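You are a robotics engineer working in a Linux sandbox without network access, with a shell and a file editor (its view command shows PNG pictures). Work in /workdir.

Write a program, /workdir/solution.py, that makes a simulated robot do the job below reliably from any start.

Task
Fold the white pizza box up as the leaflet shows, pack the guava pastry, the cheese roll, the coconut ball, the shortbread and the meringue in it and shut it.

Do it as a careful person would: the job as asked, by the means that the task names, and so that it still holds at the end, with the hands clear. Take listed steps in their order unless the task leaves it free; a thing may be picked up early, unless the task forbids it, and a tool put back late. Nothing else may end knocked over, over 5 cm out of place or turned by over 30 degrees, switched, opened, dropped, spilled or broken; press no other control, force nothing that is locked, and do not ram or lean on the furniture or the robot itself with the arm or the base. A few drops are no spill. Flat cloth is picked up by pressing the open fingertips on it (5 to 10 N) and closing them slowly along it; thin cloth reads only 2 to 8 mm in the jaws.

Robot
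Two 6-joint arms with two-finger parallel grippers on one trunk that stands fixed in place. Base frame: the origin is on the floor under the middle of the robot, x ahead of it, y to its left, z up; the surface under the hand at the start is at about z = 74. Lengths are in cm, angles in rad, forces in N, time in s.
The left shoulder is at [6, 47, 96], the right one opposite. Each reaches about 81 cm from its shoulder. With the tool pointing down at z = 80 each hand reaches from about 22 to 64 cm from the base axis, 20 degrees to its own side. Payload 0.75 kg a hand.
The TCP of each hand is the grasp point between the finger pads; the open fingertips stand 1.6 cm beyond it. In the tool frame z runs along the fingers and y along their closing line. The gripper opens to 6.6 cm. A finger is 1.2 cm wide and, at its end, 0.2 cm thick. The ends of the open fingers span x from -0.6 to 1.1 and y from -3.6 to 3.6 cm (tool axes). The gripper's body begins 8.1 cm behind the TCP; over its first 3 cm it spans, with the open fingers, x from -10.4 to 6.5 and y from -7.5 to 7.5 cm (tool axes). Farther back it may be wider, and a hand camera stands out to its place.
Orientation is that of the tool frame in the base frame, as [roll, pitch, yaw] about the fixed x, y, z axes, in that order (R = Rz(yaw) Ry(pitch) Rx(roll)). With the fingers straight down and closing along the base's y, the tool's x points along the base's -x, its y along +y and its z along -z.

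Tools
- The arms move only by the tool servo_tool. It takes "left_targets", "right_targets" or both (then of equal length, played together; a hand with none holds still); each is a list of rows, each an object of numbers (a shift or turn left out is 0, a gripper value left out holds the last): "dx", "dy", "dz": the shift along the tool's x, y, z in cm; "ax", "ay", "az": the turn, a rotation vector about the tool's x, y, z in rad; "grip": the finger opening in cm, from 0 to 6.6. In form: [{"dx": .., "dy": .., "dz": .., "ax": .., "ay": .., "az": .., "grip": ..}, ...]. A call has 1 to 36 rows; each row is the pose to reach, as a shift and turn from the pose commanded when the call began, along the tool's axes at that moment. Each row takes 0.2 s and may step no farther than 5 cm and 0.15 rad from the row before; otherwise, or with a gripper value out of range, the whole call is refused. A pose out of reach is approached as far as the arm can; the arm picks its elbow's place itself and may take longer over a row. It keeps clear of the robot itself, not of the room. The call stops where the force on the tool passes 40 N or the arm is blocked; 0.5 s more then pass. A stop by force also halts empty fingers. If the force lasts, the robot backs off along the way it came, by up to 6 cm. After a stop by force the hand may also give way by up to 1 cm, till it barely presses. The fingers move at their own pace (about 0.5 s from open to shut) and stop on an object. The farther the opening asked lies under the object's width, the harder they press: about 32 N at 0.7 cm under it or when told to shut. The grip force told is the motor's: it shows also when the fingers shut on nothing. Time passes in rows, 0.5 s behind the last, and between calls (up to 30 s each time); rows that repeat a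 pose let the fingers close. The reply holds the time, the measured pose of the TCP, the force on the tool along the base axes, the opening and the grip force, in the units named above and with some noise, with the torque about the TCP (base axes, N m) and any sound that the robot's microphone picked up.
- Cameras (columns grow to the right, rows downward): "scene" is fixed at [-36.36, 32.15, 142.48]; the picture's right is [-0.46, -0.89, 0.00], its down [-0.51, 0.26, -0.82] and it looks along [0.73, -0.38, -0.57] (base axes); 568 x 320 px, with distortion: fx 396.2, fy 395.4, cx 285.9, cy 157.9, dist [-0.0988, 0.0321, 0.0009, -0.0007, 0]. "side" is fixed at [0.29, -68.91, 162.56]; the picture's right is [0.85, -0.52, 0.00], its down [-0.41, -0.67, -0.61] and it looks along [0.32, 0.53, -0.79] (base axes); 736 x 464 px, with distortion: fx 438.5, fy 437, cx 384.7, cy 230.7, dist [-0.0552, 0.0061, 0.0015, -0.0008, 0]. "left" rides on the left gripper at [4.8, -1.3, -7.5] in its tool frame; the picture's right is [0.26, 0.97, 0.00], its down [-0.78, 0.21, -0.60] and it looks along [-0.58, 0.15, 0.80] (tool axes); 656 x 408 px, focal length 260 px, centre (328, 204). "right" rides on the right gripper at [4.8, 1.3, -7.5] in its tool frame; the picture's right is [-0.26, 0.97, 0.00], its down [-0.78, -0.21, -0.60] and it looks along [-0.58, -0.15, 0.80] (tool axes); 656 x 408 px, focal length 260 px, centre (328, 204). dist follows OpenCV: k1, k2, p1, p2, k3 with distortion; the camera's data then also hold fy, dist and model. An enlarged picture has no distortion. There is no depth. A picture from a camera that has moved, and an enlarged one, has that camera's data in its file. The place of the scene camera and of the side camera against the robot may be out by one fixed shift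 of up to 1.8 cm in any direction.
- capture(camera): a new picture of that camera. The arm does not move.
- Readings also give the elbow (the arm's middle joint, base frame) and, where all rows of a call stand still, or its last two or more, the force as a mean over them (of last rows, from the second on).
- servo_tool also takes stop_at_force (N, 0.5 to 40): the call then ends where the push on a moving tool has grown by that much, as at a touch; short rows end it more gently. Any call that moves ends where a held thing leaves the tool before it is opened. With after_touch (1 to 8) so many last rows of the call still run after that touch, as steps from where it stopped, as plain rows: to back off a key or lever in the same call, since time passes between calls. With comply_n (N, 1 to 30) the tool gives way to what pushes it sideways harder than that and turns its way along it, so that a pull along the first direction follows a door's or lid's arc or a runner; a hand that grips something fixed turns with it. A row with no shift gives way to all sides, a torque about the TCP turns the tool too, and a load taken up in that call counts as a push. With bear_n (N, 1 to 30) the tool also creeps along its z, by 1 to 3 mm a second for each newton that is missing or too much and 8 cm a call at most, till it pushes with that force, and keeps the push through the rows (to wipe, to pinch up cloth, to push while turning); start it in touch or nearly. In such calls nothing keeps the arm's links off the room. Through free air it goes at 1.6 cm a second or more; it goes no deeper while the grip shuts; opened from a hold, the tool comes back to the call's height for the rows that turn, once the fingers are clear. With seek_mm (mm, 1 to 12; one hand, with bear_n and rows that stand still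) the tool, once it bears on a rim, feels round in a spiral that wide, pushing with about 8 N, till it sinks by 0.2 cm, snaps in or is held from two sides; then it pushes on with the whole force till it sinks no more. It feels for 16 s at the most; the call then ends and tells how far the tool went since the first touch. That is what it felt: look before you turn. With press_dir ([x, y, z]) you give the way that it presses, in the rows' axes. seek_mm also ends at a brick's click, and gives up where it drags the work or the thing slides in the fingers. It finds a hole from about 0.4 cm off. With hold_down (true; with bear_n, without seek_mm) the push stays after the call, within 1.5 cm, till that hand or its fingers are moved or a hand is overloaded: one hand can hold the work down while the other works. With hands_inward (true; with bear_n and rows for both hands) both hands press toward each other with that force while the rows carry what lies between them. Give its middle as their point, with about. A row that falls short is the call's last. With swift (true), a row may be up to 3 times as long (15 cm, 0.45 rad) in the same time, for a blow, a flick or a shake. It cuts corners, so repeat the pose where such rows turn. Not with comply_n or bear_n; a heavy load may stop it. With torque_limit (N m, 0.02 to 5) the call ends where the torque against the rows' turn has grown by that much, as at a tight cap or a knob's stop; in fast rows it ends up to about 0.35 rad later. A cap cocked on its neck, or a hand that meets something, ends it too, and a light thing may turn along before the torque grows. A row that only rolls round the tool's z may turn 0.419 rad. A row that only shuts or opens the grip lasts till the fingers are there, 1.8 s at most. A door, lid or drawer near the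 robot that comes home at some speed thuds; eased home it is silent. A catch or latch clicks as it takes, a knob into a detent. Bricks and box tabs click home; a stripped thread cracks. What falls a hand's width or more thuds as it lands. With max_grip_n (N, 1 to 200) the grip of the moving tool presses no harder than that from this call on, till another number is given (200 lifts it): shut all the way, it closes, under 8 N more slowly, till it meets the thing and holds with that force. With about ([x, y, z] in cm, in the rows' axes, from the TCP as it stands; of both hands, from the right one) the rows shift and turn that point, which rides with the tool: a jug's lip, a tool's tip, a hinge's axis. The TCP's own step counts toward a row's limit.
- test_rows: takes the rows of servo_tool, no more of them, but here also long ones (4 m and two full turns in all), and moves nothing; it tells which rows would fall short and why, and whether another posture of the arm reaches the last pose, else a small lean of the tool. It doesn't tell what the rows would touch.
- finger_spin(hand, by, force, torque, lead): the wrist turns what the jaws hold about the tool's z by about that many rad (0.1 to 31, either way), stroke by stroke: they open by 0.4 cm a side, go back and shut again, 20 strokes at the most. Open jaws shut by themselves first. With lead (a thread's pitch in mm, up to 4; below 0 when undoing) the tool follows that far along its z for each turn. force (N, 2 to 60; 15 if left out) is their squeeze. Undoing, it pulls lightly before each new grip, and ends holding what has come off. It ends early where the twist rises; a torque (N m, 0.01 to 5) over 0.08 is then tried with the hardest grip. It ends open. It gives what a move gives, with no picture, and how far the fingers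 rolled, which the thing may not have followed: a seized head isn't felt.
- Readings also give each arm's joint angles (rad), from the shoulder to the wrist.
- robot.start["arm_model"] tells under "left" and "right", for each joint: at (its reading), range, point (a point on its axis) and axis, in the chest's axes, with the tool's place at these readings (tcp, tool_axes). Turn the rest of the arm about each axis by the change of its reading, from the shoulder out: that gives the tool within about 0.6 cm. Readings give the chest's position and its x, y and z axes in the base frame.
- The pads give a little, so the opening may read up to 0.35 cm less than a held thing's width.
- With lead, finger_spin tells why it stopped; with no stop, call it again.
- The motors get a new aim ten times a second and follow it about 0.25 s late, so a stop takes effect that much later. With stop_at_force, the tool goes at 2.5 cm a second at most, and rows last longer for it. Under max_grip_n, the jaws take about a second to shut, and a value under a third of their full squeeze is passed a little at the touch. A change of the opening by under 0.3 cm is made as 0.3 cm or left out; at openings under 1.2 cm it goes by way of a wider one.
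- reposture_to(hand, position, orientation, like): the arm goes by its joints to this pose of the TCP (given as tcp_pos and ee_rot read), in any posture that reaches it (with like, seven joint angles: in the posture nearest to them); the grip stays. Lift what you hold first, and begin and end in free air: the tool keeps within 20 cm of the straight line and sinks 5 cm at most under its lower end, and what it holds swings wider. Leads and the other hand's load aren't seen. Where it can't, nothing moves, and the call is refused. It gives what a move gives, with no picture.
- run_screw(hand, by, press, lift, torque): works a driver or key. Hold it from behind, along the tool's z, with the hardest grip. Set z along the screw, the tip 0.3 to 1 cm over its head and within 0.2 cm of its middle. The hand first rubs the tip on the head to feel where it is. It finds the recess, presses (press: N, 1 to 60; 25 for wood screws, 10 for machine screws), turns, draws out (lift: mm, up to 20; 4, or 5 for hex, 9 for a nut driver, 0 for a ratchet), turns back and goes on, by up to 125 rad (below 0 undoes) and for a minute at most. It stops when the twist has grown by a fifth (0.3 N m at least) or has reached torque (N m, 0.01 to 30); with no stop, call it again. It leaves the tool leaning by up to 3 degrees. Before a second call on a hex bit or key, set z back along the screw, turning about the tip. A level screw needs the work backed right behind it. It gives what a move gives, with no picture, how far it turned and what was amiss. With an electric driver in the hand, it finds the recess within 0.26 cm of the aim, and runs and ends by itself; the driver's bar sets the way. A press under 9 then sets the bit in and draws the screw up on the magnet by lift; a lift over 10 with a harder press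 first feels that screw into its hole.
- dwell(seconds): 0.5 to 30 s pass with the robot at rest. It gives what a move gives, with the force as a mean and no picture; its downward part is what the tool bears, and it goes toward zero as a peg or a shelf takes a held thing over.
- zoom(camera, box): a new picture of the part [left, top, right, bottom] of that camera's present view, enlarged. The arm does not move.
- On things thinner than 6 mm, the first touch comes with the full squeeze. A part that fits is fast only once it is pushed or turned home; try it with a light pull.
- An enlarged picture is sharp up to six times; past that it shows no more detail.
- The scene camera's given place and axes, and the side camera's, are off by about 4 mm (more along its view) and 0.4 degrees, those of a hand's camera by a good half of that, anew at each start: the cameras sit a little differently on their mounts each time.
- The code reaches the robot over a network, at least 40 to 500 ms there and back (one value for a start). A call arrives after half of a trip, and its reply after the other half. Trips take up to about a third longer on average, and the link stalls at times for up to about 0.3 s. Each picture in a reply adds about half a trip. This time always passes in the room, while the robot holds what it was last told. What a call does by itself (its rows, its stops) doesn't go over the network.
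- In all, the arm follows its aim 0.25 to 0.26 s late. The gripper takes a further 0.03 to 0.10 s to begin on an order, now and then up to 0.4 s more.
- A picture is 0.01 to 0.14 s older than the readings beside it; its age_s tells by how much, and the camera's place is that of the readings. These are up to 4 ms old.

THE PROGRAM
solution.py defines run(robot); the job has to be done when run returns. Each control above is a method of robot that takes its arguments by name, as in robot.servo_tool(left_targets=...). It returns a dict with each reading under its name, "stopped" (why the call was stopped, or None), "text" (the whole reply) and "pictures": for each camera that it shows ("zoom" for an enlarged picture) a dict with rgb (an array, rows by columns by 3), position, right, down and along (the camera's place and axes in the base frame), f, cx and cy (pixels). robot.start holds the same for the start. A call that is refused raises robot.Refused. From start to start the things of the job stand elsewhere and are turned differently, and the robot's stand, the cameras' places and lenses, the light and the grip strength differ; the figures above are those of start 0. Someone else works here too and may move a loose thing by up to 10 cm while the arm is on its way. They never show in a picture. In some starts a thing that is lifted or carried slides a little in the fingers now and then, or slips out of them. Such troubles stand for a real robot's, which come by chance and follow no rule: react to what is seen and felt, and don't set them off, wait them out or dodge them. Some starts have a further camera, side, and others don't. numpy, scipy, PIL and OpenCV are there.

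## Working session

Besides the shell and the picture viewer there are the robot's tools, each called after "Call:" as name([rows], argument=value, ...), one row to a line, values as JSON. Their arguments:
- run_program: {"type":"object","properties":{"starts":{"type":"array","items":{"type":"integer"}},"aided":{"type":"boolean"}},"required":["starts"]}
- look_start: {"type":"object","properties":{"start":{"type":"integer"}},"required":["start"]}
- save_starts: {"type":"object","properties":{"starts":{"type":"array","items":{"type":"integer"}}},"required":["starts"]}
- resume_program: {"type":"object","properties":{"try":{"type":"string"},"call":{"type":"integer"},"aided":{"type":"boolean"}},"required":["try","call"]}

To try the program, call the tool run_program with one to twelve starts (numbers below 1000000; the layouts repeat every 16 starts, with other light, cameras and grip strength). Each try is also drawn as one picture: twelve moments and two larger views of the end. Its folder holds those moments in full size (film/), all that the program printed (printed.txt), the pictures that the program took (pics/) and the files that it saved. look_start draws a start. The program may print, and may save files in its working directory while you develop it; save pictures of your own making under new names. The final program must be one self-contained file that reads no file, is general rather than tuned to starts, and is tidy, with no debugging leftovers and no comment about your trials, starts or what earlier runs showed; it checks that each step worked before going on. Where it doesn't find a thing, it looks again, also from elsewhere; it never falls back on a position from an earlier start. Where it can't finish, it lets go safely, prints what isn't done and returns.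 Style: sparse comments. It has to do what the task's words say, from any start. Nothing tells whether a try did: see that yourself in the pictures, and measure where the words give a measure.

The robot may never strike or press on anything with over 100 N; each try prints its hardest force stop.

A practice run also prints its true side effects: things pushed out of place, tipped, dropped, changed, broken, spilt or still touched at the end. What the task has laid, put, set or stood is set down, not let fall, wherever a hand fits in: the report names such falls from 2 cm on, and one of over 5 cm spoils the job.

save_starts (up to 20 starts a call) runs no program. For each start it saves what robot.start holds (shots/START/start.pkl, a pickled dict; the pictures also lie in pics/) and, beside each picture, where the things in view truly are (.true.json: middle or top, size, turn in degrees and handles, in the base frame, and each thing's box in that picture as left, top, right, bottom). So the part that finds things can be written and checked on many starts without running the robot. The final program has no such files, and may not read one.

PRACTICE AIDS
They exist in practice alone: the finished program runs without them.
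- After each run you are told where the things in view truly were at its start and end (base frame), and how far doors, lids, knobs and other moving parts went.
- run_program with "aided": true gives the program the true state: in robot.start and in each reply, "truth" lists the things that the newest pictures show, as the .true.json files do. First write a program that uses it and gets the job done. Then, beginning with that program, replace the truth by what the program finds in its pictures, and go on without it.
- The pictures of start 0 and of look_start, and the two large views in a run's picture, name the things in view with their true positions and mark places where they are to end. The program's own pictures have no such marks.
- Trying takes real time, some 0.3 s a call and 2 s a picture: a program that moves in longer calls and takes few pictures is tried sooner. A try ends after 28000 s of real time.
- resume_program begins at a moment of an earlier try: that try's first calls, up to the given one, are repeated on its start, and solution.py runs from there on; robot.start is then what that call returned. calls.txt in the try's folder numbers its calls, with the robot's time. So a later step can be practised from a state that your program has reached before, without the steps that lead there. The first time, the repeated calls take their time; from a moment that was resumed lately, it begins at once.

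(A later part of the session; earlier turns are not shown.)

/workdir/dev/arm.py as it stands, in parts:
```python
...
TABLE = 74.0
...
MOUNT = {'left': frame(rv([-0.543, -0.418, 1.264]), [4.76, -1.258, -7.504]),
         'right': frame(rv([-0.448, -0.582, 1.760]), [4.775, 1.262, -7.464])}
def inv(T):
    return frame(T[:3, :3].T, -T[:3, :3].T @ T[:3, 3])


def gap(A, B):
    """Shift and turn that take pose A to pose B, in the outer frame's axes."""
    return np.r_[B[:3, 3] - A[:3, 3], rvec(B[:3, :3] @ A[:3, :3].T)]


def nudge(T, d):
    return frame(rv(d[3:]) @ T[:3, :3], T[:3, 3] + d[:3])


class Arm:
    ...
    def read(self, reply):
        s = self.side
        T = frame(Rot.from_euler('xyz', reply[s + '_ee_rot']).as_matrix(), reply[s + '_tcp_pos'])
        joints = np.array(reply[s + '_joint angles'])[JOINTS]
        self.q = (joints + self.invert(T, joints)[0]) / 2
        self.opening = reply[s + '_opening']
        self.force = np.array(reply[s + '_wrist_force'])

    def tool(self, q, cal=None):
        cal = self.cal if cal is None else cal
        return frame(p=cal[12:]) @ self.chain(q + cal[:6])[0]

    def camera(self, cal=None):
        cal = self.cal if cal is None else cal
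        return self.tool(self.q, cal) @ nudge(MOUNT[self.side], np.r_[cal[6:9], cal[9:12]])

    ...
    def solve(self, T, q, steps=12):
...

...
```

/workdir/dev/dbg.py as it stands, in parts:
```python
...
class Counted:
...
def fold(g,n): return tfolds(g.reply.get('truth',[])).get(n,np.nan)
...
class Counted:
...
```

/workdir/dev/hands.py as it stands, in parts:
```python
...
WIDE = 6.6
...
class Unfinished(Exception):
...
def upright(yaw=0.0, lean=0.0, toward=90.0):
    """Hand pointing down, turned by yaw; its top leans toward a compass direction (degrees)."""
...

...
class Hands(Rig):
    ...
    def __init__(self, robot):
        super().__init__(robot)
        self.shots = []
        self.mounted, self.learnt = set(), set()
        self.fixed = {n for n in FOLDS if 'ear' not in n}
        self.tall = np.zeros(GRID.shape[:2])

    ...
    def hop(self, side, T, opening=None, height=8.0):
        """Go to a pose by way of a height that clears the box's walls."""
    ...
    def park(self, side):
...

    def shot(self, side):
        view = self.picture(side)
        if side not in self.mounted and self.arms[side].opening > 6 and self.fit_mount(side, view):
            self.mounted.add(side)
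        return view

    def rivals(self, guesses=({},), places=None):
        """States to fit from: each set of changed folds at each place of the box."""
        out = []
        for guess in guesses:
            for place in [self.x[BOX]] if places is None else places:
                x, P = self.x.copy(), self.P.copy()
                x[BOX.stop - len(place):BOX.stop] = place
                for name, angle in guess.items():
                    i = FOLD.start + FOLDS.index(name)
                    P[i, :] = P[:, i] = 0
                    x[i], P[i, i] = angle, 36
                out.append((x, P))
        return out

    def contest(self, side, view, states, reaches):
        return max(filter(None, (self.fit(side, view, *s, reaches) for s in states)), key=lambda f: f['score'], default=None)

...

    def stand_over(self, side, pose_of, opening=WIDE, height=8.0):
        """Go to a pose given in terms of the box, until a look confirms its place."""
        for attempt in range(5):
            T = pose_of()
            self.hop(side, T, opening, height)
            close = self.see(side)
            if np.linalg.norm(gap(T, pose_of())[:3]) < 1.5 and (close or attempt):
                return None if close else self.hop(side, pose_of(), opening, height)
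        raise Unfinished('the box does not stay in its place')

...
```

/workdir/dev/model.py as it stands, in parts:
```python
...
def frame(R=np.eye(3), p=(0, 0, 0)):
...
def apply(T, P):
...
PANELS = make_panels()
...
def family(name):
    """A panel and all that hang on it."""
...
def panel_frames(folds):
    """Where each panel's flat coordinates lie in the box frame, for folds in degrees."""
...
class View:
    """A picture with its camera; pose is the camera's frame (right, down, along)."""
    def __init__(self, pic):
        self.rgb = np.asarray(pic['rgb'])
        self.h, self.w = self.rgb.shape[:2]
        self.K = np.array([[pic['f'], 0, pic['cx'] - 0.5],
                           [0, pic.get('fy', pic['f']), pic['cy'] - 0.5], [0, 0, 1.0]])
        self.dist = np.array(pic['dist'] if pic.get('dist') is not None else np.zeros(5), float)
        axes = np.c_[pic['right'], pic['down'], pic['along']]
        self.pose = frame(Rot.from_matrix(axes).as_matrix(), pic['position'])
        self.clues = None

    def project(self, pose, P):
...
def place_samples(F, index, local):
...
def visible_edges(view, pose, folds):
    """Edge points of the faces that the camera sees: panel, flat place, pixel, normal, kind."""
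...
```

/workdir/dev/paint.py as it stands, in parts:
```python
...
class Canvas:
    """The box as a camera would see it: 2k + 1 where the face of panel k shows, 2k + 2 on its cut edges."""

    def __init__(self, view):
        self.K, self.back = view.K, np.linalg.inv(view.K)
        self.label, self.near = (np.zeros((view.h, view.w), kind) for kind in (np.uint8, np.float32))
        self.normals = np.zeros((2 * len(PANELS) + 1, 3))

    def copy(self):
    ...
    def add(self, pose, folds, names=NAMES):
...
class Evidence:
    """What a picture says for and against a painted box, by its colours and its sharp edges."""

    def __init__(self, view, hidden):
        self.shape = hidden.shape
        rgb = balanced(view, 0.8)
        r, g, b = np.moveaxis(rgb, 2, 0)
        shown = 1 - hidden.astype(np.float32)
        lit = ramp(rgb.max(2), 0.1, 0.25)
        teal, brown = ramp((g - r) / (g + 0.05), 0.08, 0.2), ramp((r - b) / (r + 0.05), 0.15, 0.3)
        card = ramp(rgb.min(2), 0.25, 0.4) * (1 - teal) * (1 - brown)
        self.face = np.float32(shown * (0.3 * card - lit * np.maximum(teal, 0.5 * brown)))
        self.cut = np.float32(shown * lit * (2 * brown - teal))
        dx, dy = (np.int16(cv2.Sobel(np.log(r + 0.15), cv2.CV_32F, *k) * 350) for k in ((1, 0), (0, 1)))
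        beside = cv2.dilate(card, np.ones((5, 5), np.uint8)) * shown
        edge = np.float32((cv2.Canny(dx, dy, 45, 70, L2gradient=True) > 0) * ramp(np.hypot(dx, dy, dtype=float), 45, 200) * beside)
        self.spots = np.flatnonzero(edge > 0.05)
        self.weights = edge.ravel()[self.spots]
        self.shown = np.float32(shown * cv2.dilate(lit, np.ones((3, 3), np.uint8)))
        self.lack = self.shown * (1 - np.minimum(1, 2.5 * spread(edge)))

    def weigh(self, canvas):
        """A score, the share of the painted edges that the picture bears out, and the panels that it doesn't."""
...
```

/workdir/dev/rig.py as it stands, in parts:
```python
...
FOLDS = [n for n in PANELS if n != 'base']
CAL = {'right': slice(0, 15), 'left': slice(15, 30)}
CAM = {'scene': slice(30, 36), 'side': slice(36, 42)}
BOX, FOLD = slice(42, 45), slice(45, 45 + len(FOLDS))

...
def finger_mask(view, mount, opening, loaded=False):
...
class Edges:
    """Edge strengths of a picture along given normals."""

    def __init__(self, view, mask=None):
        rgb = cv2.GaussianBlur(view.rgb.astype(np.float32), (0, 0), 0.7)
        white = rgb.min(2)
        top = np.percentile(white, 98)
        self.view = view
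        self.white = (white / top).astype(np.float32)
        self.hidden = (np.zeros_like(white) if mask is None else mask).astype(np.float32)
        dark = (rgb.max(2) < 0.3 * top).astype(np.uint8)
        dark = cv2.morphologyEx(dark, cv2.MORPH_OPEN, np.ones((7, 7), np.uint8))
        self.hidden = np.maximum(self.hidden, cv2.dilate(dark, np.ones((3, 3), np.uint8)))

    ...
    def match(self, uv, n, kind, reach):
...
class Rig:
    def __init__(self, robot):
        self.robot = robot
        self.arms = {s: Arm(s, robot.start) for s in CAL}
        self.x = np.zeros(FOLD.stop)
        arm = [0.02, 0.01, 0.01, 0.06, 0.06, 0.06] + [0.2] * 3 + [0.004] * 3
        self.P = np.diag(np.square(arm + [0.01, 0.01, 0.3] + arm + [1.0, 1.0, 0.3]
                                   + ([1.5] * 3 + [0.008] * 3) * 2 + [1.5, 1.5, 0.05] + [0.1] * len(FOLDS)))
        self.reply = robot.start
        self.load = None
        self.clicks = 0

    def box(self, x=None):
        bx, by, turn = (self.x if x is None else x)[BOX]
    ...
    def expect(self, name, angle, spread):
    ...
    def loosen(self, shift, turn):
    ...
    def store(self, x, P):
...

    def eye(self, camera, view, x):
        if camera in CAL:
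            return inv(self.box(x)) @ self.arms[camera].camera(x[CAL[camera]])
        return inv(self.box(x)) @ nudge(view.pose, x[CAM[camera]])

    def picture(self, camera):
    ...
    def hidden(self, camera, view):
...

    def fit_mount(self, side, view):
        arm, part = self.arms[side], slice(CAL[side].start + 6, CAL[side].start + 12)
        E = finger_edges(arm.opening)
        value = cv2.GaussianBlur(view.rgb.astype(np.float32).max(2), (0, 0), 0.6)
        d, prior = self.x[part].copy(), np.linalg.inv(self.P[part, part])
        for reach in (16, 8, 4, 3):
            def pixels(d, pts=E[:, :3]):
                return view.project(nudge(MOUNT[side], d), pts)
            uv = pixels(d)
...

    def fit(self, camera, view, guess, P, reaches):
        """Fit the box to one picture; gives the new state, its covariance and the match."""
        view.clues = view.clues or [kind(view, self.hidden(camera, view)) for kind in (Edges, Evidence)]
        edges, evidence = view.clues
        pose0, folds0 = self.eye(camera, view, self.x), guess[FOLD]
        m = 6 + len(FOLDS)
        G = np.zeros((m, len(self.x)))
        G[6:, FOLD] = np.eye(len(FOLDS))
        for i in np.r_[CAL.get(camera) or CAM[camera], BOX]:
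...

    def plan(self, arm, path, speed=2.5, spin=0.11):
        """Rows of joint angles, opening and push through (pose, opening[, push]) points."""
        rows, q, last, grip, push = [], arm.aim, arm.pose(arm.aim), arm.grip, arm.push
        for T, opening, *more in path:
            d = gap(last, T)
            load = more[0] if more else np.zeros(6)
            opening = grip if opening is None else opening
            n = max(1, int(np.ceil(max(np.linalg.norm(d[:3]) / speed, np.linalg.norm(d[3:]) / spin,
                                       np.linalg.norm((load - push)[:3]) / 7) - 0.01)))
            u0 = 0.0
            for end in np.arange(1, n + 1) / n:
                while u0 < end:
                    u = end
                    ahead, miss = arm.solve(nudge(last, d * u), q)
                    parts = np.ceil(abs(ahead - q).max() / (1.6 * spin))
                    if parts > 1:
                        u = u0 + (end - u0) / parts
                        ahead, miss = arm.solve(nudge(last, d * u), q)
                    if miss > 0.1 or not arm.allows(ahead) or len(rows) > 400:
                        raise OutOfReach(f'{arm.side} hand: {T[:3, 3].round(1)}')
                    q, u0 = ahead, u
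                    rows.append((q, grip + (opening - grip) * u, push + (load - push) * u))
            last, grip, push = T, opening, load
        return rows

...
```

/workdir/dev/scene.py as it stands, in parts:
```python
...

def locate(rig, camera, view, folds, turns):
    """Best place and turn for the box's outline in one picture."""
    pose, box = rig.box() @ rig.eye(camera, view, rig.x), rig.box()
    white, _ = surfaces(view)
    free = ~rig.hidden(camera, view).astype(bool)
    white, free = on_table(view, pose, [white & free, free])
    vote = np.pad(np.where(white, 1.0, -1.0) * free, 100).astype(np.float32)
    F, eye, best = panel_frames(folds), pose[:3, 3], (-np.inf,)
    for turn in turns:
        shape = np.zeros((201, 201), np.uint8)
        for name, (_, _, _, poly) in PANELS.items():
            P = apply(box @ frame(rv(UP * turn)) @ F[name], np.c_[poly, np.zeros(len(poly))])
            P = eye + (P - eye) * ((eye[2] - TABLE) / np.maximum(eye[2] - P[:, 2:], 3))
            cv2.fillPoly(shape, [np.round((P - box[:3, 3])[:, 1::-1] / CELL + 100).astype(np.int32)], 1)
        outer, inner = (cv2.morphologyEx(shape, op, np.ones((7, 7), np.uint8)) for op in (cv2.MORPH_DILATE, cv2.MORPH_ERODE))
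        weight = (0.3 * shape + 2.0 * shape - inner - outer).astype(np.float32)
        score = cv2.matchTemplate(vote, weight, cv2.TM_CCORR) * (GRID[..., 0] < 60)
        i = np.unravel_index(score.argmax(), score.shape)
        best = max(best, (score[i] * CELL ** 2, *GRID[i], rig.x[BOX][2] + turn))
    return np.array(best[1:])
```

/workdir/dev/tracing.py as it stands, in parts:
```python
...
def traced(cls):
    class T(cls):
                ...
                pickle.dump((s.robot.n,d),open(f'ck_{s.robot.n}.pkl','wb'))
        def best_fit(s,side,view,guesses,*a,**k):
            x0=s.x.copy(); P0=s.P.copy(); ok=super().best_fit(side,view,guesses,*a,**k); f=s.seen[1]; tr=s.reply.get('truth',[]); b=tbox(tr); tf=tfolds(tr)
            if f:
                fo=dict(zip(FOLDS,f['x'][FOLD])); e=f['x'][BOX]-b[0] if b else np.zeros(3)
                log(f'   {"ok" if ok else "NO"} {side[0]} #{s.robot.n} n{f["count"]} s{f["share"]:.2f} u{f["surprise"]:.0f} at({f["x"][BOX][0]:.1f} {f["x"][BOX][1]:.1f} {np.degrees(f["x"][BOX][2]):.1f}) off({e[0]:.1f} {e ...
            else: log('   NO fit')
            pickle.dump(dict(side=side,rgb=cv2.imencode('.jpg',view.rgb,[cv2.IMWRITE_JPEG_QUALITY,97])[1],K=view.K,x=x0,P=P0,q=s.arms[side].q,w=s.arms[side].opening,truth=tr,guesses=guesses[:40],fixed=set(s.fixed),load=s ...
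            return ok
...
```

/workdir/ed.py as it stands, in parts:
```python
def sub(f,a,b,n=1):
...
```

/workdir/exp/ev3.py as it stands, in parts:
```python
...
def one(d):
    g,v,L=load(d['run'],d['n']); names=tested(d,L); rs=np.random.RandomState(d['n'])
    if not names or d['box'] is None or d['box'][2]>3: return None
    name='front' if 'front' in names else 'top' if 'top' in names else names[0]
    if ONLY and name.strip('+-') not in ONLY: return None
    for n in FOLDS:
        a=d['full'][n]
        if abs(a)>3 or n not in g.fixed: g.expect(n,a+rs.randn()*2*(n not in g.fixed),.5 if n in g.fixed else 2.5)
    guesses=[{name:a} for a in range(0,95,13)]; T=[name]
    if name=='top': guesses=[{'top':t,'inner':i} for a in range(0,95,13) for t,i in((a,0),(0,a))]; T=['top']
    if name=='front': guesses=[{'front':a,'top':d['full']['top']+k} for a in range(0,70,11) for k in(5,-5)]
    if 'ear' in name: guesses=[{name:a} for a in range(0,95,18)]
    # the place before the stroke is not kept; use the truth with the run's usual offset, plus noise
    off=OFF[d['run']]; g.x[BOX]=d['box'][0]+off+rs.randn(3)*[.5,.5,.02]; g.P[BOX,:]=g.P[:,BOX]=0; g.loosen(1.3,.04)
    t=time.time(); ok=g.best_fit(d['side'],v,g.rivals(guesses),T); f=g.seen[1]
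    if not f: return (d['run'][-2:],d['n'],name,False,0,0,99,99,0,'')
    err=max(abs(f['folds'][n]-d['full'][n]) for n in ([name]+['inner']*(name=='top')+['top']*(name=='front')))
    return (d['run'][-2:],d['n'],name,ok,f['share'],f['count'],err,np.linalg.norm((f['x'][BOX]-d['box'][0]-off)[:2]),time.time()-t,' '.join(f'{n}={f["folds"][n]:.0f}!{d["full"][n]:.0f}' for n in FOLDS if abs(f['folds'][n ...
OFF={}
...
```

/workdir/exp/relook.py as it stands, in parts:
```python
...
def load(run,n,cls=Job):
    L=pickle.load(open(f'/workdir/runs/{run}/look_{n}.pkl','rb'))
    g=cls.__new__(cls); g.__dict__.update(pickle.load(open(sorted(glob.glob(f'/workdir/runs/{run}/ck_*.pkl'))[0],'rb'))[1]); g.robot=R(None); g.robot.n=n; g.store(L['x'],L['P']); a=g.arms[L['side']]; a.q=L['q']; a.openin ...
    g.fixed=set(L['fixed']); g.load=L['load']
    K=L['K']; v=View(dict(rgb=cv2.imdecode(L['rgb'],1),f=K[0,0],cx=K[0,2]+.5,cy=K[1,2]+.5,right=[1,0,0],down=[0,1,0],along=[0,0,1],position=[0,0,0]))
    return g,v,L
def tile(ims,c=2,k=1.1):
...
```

View /workdir/v.png

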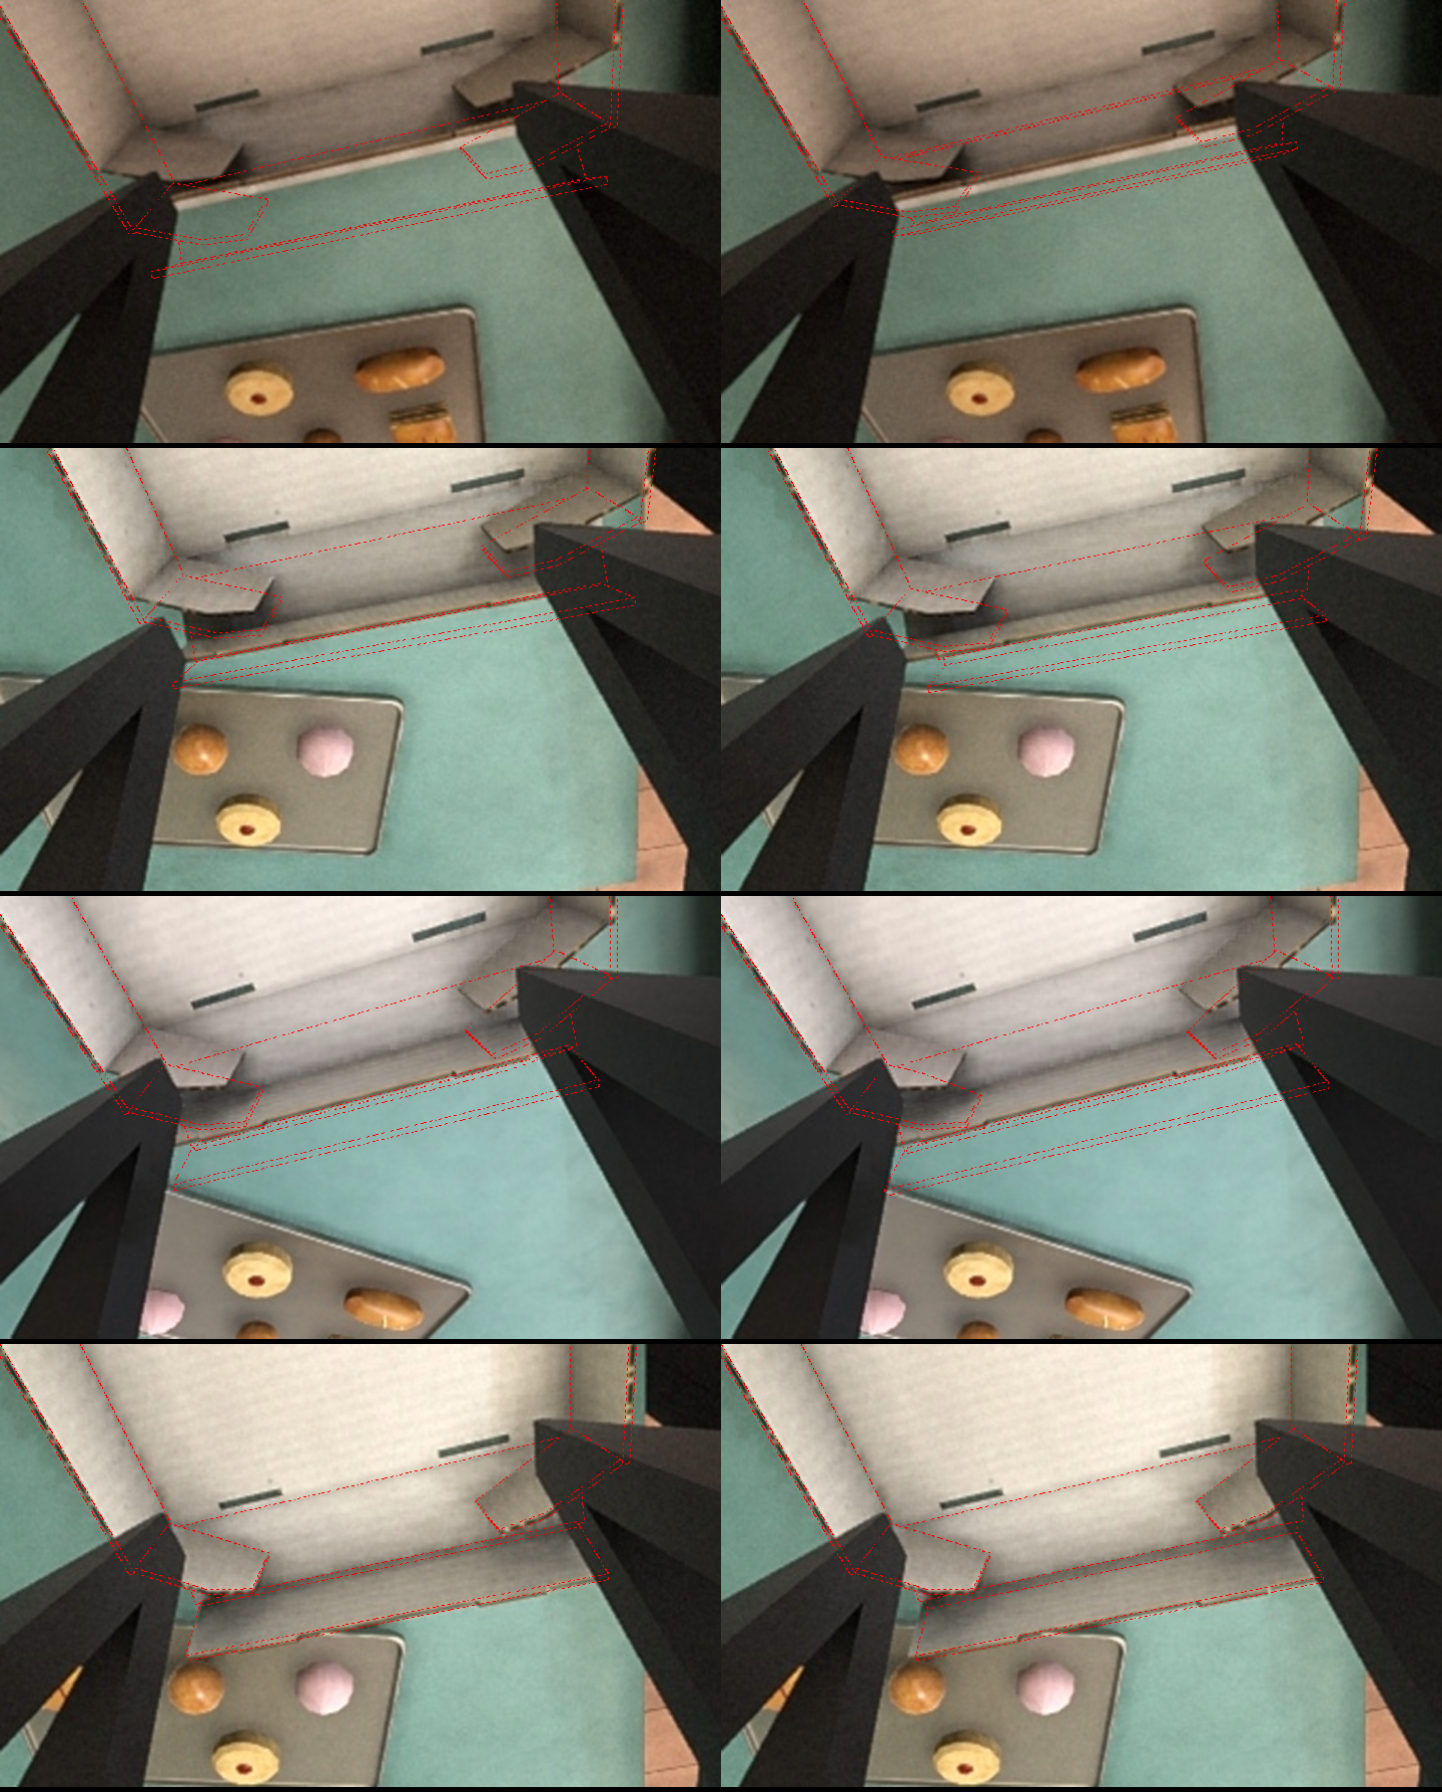

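```bash
cd /workdir; python3 - <<'E'
from ed import sub
s=open('dev/rig.py').read()
a=s.index('    def eye(');b=s.index('    def fit_mount(')
s=s[:a]+'''    def eye(self, view, x):
        return inv(self.box(x)) @ self.arms[view.side].camera(x[CAL[view.side]], view.q)

    def shot(self, side):
        view, arm = View(self.robot.capture(camera=side)['pictures'][side]), self.arms[side]
        if side not in self.mounted and arm.opening > 6 and self.fit_mount(side, view):
            self.mounted.add(side)
        return self.label(side, view)

    def label(self, side, view):
        arm = self.arms[side]
        view.side, view.q = side, arm.q.copy()
        view.hidden = finger_mask(view, nudge(MOUNT[side], arm.cal[6:12]), arm.opening, self.load == side)
        view.edges, view.evidence = Edges(view), Evidence(view)
        return view

'''+s[b:]
a=s.index('    def fit(self');b=s.index('    def plan(')
s=s[:a]+'''    def fit(self, views, guess, P, reaches):
        """Fit the box to pictures, from a guess; gives the new state, its covariance and how well it matches."""
        k, eyes = 6 * len(views), [self.eye(v, self.x) for v in views]
        m = k + len(FOLDS)

        def offsets(x):
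            return np.concatenate([gap(e, self.eye(v, x)) for e, v in zip(eyes, views)])

        def unpack(y, i):
            return nudge(eyes[i], y[6 * i:6 * i + 6]), dict(zip(FOLDS, guess[FOLD] + y[k:]))

        G = np.zeros((m, len(self.x)))
        G[k:, FOLD] = np.eye(len(FOLDS))
        for i in np.r_[CAL[views[0].side], BOX]:
            G[:k, i] = offsets(self.x + 1e-5 * (np.arange(len(self.x)) == i)) / 1e-5
        S = G @ P @ G.T + np.diag(([0.04] * 3 + [0.0015] * 3) * len(views) + [0.3] * len(FOLDS)) ** 2
        prior, y = np.linalg.inv(S), np.r_[offsets(guess), np.zeros(len(FOLDS))]
        free = [j for j in range(k, m) if S[j, j] > 0.5]

        def measure(i, view, reach):
            index, local, uv, n, kind = visible_edges(view, *unpack(y, i))
            if len(index) < 10:
                return np.zeros((0, m + 2))
            off, found = view.edges.match(uv, n, kind, reach)

            def misfit(y):
                pose, folds = unpack(y, i)
                return ((view.project(pose, place_samples(panel_frames(folds), index, local)) - uv) * n).sum(1) - off

            e, J = misfit(y), np.zeros((len(uv), m))
            for j in [*range(6 * i, 6 * i + 6), *free]:
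                J[:, j] = (misfit(y + 1e-4 * np.eye(m)[j]) - e) / 1e-4
            return np.c_[e, found * np.where(kind == 0, 0.3, 0.15), J]

        for reach in reaches:
            rows = np.vstack([measure(i, view, reach) for i, view in enumerate(views)])
            if not len(rows):
                return None
            e, trust, J = rows[:, 0], rows[:, 1], rows[:, 2:]
            scale, step = max(0.7, reach / 4), np.zeros(m)
            for _ in range(5):
                w = trust / (1 + ((e + J @ step) / scale) ** 2) ** 2 / scale ** 2
                H = J.T @ (J * w[:, None]) + prior
                step = -np.linalg.solve(H, J.T @ (w * e) + prior @ y)
            y, e = y + step, e + J @ step
        gain, surprise, folds = P @ G.T @ prior, y @ prior @ y, unpack(y, 0)[1]
        poses = [unpack(y, i)[0] for i in range(len(views))]
        scores, shares, missing = zip(*(v.evidence.weigh(Canvas(v).add(pose, folds)) for v, pose in zip(views, poses)))
        return dict(x=np.r_[self.x[:FOLD.start], guess[FOLD]] + gain @ y, P=P - gain @ (S - np.linalg.inv(H)) @ gain.T, before=P,
                    score=sum(scores) - 3 * surprise, share=min(shares), missing=sum(missing, []), surprise=surprise,
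                    count=((trust > 0) & (abs(e) < 1.5)).sum(), poses=poses, folds=folds)

'''+s[b:]
open('dev/rig.py','w').write(s)
sub('rig.py','''CAM = {'scene': slice(30, 36), 'side': slice(36, 42)}
BOX, FOLD = slice(42, 45), slice(45, 45 + len(FOLDS))''','''BOX, FOLD = slice(30, 33), slice(33, 33 + len(FOLDS))''')
sub('rig.py','''arm + [1.0, 1.0, 0.3]
                                   + ([1.5] * 3 + [0.008] * 3) * 2 + [1.5, 1.5, 0.05] + [0.1] * len(FOLDS)))''','''arm + [1.0, 1.0, 0.3] + [1.5, 1.5, 0.05] + [0.1] * len(FOLDS)))''')
sub('rig.py','''        self.clicks = 0
''','''        self.clicks = 0
        self.mounted = set()
''')
sub('rig.py','def __init__(self, view, mask=None):','def __init__(self, view):')
sub('rig.py','''        self.hidden = (np.zeros_like(white) if mask is None else mask).astype(np.float32)
''','')
sub('rig.py','''np.maximum(self.hidden, cv2.dilate(dark, np.ones((3, 3), np.uint8)))''','''np.float32(view.hidden | cv2.dilate(dark, np.ones((3, 3), np.uint8)))''')
sub('paint.py','''    def __init__(self, view, hidden):
        self.shape = hidden.shape
''','''    def __init__(self, view):
        self.shape = view.hidden.shape
''')
sub('paint.py','1 - hidden.astype(np.float32)','1 - np.float32(view.hidden)')
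sub('arm.py','''    def camera(self, cal=None):
        cal = self.cal if cal is None else cal
        return self.tool(self.q, cal) @''','''    def camera(self, cal, q):
        return self.tool(q, cal) @''')
sub('model.py','''        self.clues = None
''','')
sub('scene.py','''def locate(rig, camera, view, folds, turns):''','''def locate(rig, view, folds, turns):''')
sub('scene.py','rig.eye(camera, view, rig.x)','rig.eye(view, rig.x)')
sub('scene.py','~rig.hidden(camera, view).astype(bool)','view.hidden == 0')
s=open('dev/hands.py').read()
a=s.index('    def shot(');b=s.index('    def rivals(')
s=s[:a]+s[b:]
a=s.index('    def contest(');b=s.index('    def stand_over(')
s=s[:a]+'''    def contest(self, views, states, reaches):
        return max(filter(None, (self.fit(views, *s, reaches) for s in states)), key=lambda f: f['score'], default=None)

    def scan(self, views, best, name):
        """Try one fold at every angle. Gives the better fit, and whether the pictures tell that fold."""
        angles, moving, totals = np.arange(-28 if 'ear' in name else -4, 101, 4), family(name), 0
        for view, pose in zip(views, best['poses']):
            still = Canvas(view).add(pose, best['folds'], [n for n in PANELS if n not in moving])
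            totals += np.array([view.evidence.weigh(still.copy().add(pose, {**best['folds'], name: a}, moving))[0]
                                for a in (best['folds'][name], *angles)])
        if totals.max() > totals[0] + 15:
            i, x, P = FOLD.start + FOLDS.index(name), best['x'].copy(), best['before'].copy()
            x[i], P[i, :], P[:, i] = angles[totals[1:].argmax()], 0, 0
            P[i, i] = 9
            best = max(best, self.fit(views, x, P, (6, 4, 3)) or best, key=lambda f: f['score'])
        return best, totals[1:][abs(angles - best['folds'][name]) > 13].max() < totals.max() - 15

    def best_fit(self, views, states, tested=(), least=30):
        """Keep the best fit if it is good and tells the tested folds; panels that aren't found are tried at other folds."""
        best, told = self.contest(views, states, (24, 16, 10, 6, 4, 3)), True
        if best and best['count'] > least and best['share'] > 0.4:
            for name in tested:
                best, clear = self.scan(views, best, name)
                told &= clear
            for name in dict.fromkeys(n for m in best['missing'][:2] for n in (m, PANELS[m][0])):
                if name not in {'base', *self.fixed, *tested} and set(family(name)) & set(best['missing']):
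                    best = self.scan(views, best, name)[0]
        self.seen = (views[-1], best)
        if best and told and best['count'] > least and best['share'] > (0.55 if self.load else 0.7) and best['surprise'] < 30:
            self.store(best['x'], best['P'])
            return True
        return False

    def fix(self, folds):
        for name, angle in folds.items():
            self.expect(name, angle, 0.5)
        self.fixed |= set(folds)

    def search(self, views, guesses=({},), tested=(), turn=45, moved=True):
        """Find the box anywhere in a picture."""
        x, P, likely = self.x.copy(), self.P.copy(), guesses[len(guesses) // 2]
        place = locate(self, views[0], {**self.folds, **likely}, np.radians(np.arange(-turn, turn + 1, 3)))
        steps = [(0, 0, 0), (2, 0, 0.08), (-2, 0, -0.08), (0, 3, -0.08), (0, -3, 0.08), (2, -3, -0.12), (-2, 3, 0.12)]
        if moved:
            self.x[BOX] = place
            self.P[BOX, :] = self.P[:, BOX] = 0
            self.loosen(3, 0.1)
        rough = self.contest(views[:1], self.rivals([likely], place + steps), (40, 24, 16, 10, 6, 4, 3))
        if rough and self.best_fit(views, self.rivals(guesses, [rough['x'][:BOX.stop]]), tested, 80):
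            return True
        self.store(x, P)
        return False

    def overview(self, guesses=({},)):
        """Look for the box from high up, from several places if need be."""
        if self.arms['left'].pose()[1, 3] < 12 and self.arms['left'].opening > 6:
            self.park('left')
        for x, y, yaw in ((30, -28, 0), (36, -18, 0), (32, -42, 0), (38, -30, 90), (26, -15, 0)):
            self.hop('right', frame(upright(yaw), (x, y, TABLE + 29)), WIDE, 29)
            if self.search([self.shot('right')], guesses):
                return
        raise Unfinished('the box is not to be seen')

    def glance(self, views, guesses=({},), drift=1.0, tested=()):
        """Update the box's place from pictures; guesses are rival sets of changed folds."""
        self.loosen(drift, 0.03 * drift)
        self.P[FOLD, FOLD] += np.diag([2.0 * (abs(a) > 2 and n not in self.fixed) for n, a in self.folds.items()])
        places = [np.r_[apply(self.box(), step)[:2], self.x[BOX][2]] for step in ((2, 0, 0), (-2, 0, 0), (0, 2, 0), (0, -2, 0))]
        return (self.best_fit(views, self.rivals(guesses), tested) or self.best_fit(views, self.rivals(guesses, places), tested)
                or self.search(views, guesses, tested, 21))

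    def see(self, guesses=({},), drift=1.0):
        if self.glance([self.shot('right')], guesses, drift):
            return True
        self.overview(guesses)
        return False

'''+s[b:]
open('dev/hands.py','w').write(s)
sub('hands.py','self.mounted, self.learnt = set(), set()','self.learnt = set()')
sub('tracing.py','''        def best_fit(s,side,view,guesses,*a,**k):
            x0=s.x.copy(); P0=s.P.copy(); ok=super().best_fit(side,view,guesses,*a,**k);''','''        def best_fit(s,views,guesses,*a,**k):
            view=views[-1]; side=view.side; x0=s.x.copy(); P0=s.P.copy(); ok=super().best_fit(views,guesses,*a,**k);''')
sub('tracing.py','''fixed=set(s.fixed),load=s.load)''','''fixed=set(s.fixed),load=s.load,more=[(cv2.imencode('.jpg',v.rgb,[cv2.IMWRITE_JPEG_QUALITY,97])[1],v.q) for v in views[:-1]],args=(a,k))''')
sub('tracing.py','q=s.arms[side].q','q=view.q')
open('dev/dbg.py','a').write('''
def shrink(x,P=None):
    k=np.r_[0:30,42:59] if len(x)==59 else np.arange(len(x))
    return x[k],None if P is None else P[np.ix_(k,k)]
def restore(robot,run,name,cls=None):
    import glob
    n,d=pickle.load(open(glob.glob(f'/workdir/runs/{run}*/ck_{name}.pkl')[0],'rb'))
    g=cls.__new__(cls); cls.__init__(g,robot); g.__dict__.update(d); g.robot=Counted(robot,n); g.store(*shrink(g.x,g.P)); g.reply=robot.start; return g
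''')
s=open('exp/relook.py').read()
s=s.replace("g.store(L['x'],L['P']);","L['x'],L['P']=shrink(L['x'],L['P']); L['guesses']=[shrink(*k) for k in L['guesses']]; g.store(L['x'],L['P']);").replace("    return g,v,L","    return g,g.label(L['side'],v),L")
open('exp/relook.py','w').write(s)
for f in('ev3','ev5'):
    s=open(f'exp/{f}.py').read().replace("g.best_fit(d['side'],v,","g.best_fit([v],"); open(f'exp/{f}.py','w').write(s)
E
cat > exp/ev7.py <<'E'
# oblique + lookout pairs with the box unmoved
import sys; sys.path[:0]=['/workdir/dev','/workdir/exp']
sys.argv=sys.argv[:1]
from ev3 import *
def one(p):
    d,e=p; g,v,L=load(d['run'],d['n']); g,v2,L=load(e['run'],e['n']); rs=np.random.RandomState(d['n'])
    g.fixed={'back','lid','flap','wing+','wing-'}
    for n in FOLDS: g.expect(n,d['full'][n]+rs.randn()*3*(n not in g.fixed),.5 if n in g.fixed else 4)
    guesses=[{'front':f,'top':t,'inner':i} for f in(5,22,38,54,68) for t,i in((50,0),(72,0),(72,22),(72,45),(50,60))]
    off=OFF[d['run']]; g.x[BOX]=d['box'][0]+off+rs.randn(3)*[.5,.5,.02]; g.P[BOX,:]=g.P[:,BOX]=0; g.loosen(1.3,.04)
    t=time.time(); ok=g.best_fit([v,v2],g.rivals(guesses),['front','top']); f=g.seen[1]
    return f'{d["run"][-2:]}@{d["n"]}+{e["n"]} '+('ok' if ok else 'NO')+f' s{f["share"]:.2f} t{time.time()-t:.0f} '+' '.join(f'{f["folds"][n]:.0f}!{d["full"][n]:.0f}' for n in ('front','top','inner'))
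Q=[d for d in D if d['side']=='right' and abs(abs(d['yaw'])-90)<12 and d['tip'][2]>17 and d['n']>100 and d['lean']<5 and d['box'] and d['box'][2]<3 and d['full']['front']<80 and 'front' in d['truth'] and abs(d['tip'][1]-1)<3]
PAIRS=[]
for d in Q:
    E=[e for e in D if e['run']==d['run'] and 0<e['n']-d['n']<30 and e['side']=='right' and abs(e['yaw'])<12 and e['tip'][2]<12 and e['box'] and abs(e['box'][0]-d['box'][0]).max()<.01 and abs(e['full']['front']-d['full']['front'])<1]
    if E: PAIRS.append((d,E[0]))
if __name__=='__main__':
    from multiprocessing import Pool
    print(' | '.join(Pool(2).map(one,PAIRS,1)))
E
time python3 exp/ev7.py
```

```text
32@706+708 ok s0.82 t6 52!53 48!46 64!64 | 32@749+751 ok s0.83 t6 53!52 47!47 67!67 | 34@189+207 ok s0.80 t6 22!27 64!55 -6!-1 | 34@332+338 ok s0.89 t5 1!1 62!54 -9!0 | 34@740+750 ok s0.94 t5 -0!1 42!27 -7!0 | 35@150+170 ok s0.84 t5 11!15 63!74 16!1 | 35@278+280 ok s0.82 t5 54!54 48!44 65!68 | 36@162+182 ok s0.87 t6 15!17 71!68 -1!1 | 37@261+263 ok s0.89 t5 38!35 71!78 3!1 | 37@369+371 ok s0.90 t5 38!39 76!78 5!1 | 37@477+479 ok s0.85 t5 48!47 69!78 9!-1 | 37@526+528 ok s0.85 t5 46!45 76!78 6!4 | 38@138+158 ok s0.89 t5 13!17 65!76 16!1 | 38@641+643 ok s0.94 t5 7!7 49!48 -1!-1 | 38@850+852 ok s0.94 t5 7!7 50!48 -1!0 | 39@144+162 ok s0.79 t6 15!18 76!77 3!1 | 41@161+181 ok s0.80 t5 16!22 78!76 5!1 | 41@183+203 ok s0.83 t5 18!22 77!76 4!1 | 44@299+301 ok s0.91 t5 6!8 64!59 -5!-0 | 44@425+431 ok s0.91 t5 -1!0 64!59 -5!-0 | 44@629+631 ok s0.90 t5 -1!0 65!59 -6!-0 | 44@757+759 ok s0.91 t5 -1!0 42!32 -7!-1 | 46@138+158 ok s0.81 t5 12!16 65!76 15!0 | 46@256+258 ok s0.83 t6 54!53 47!49 66!64
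real	1m7.737s
user	2m9.737s
sys	0m0.427s
```

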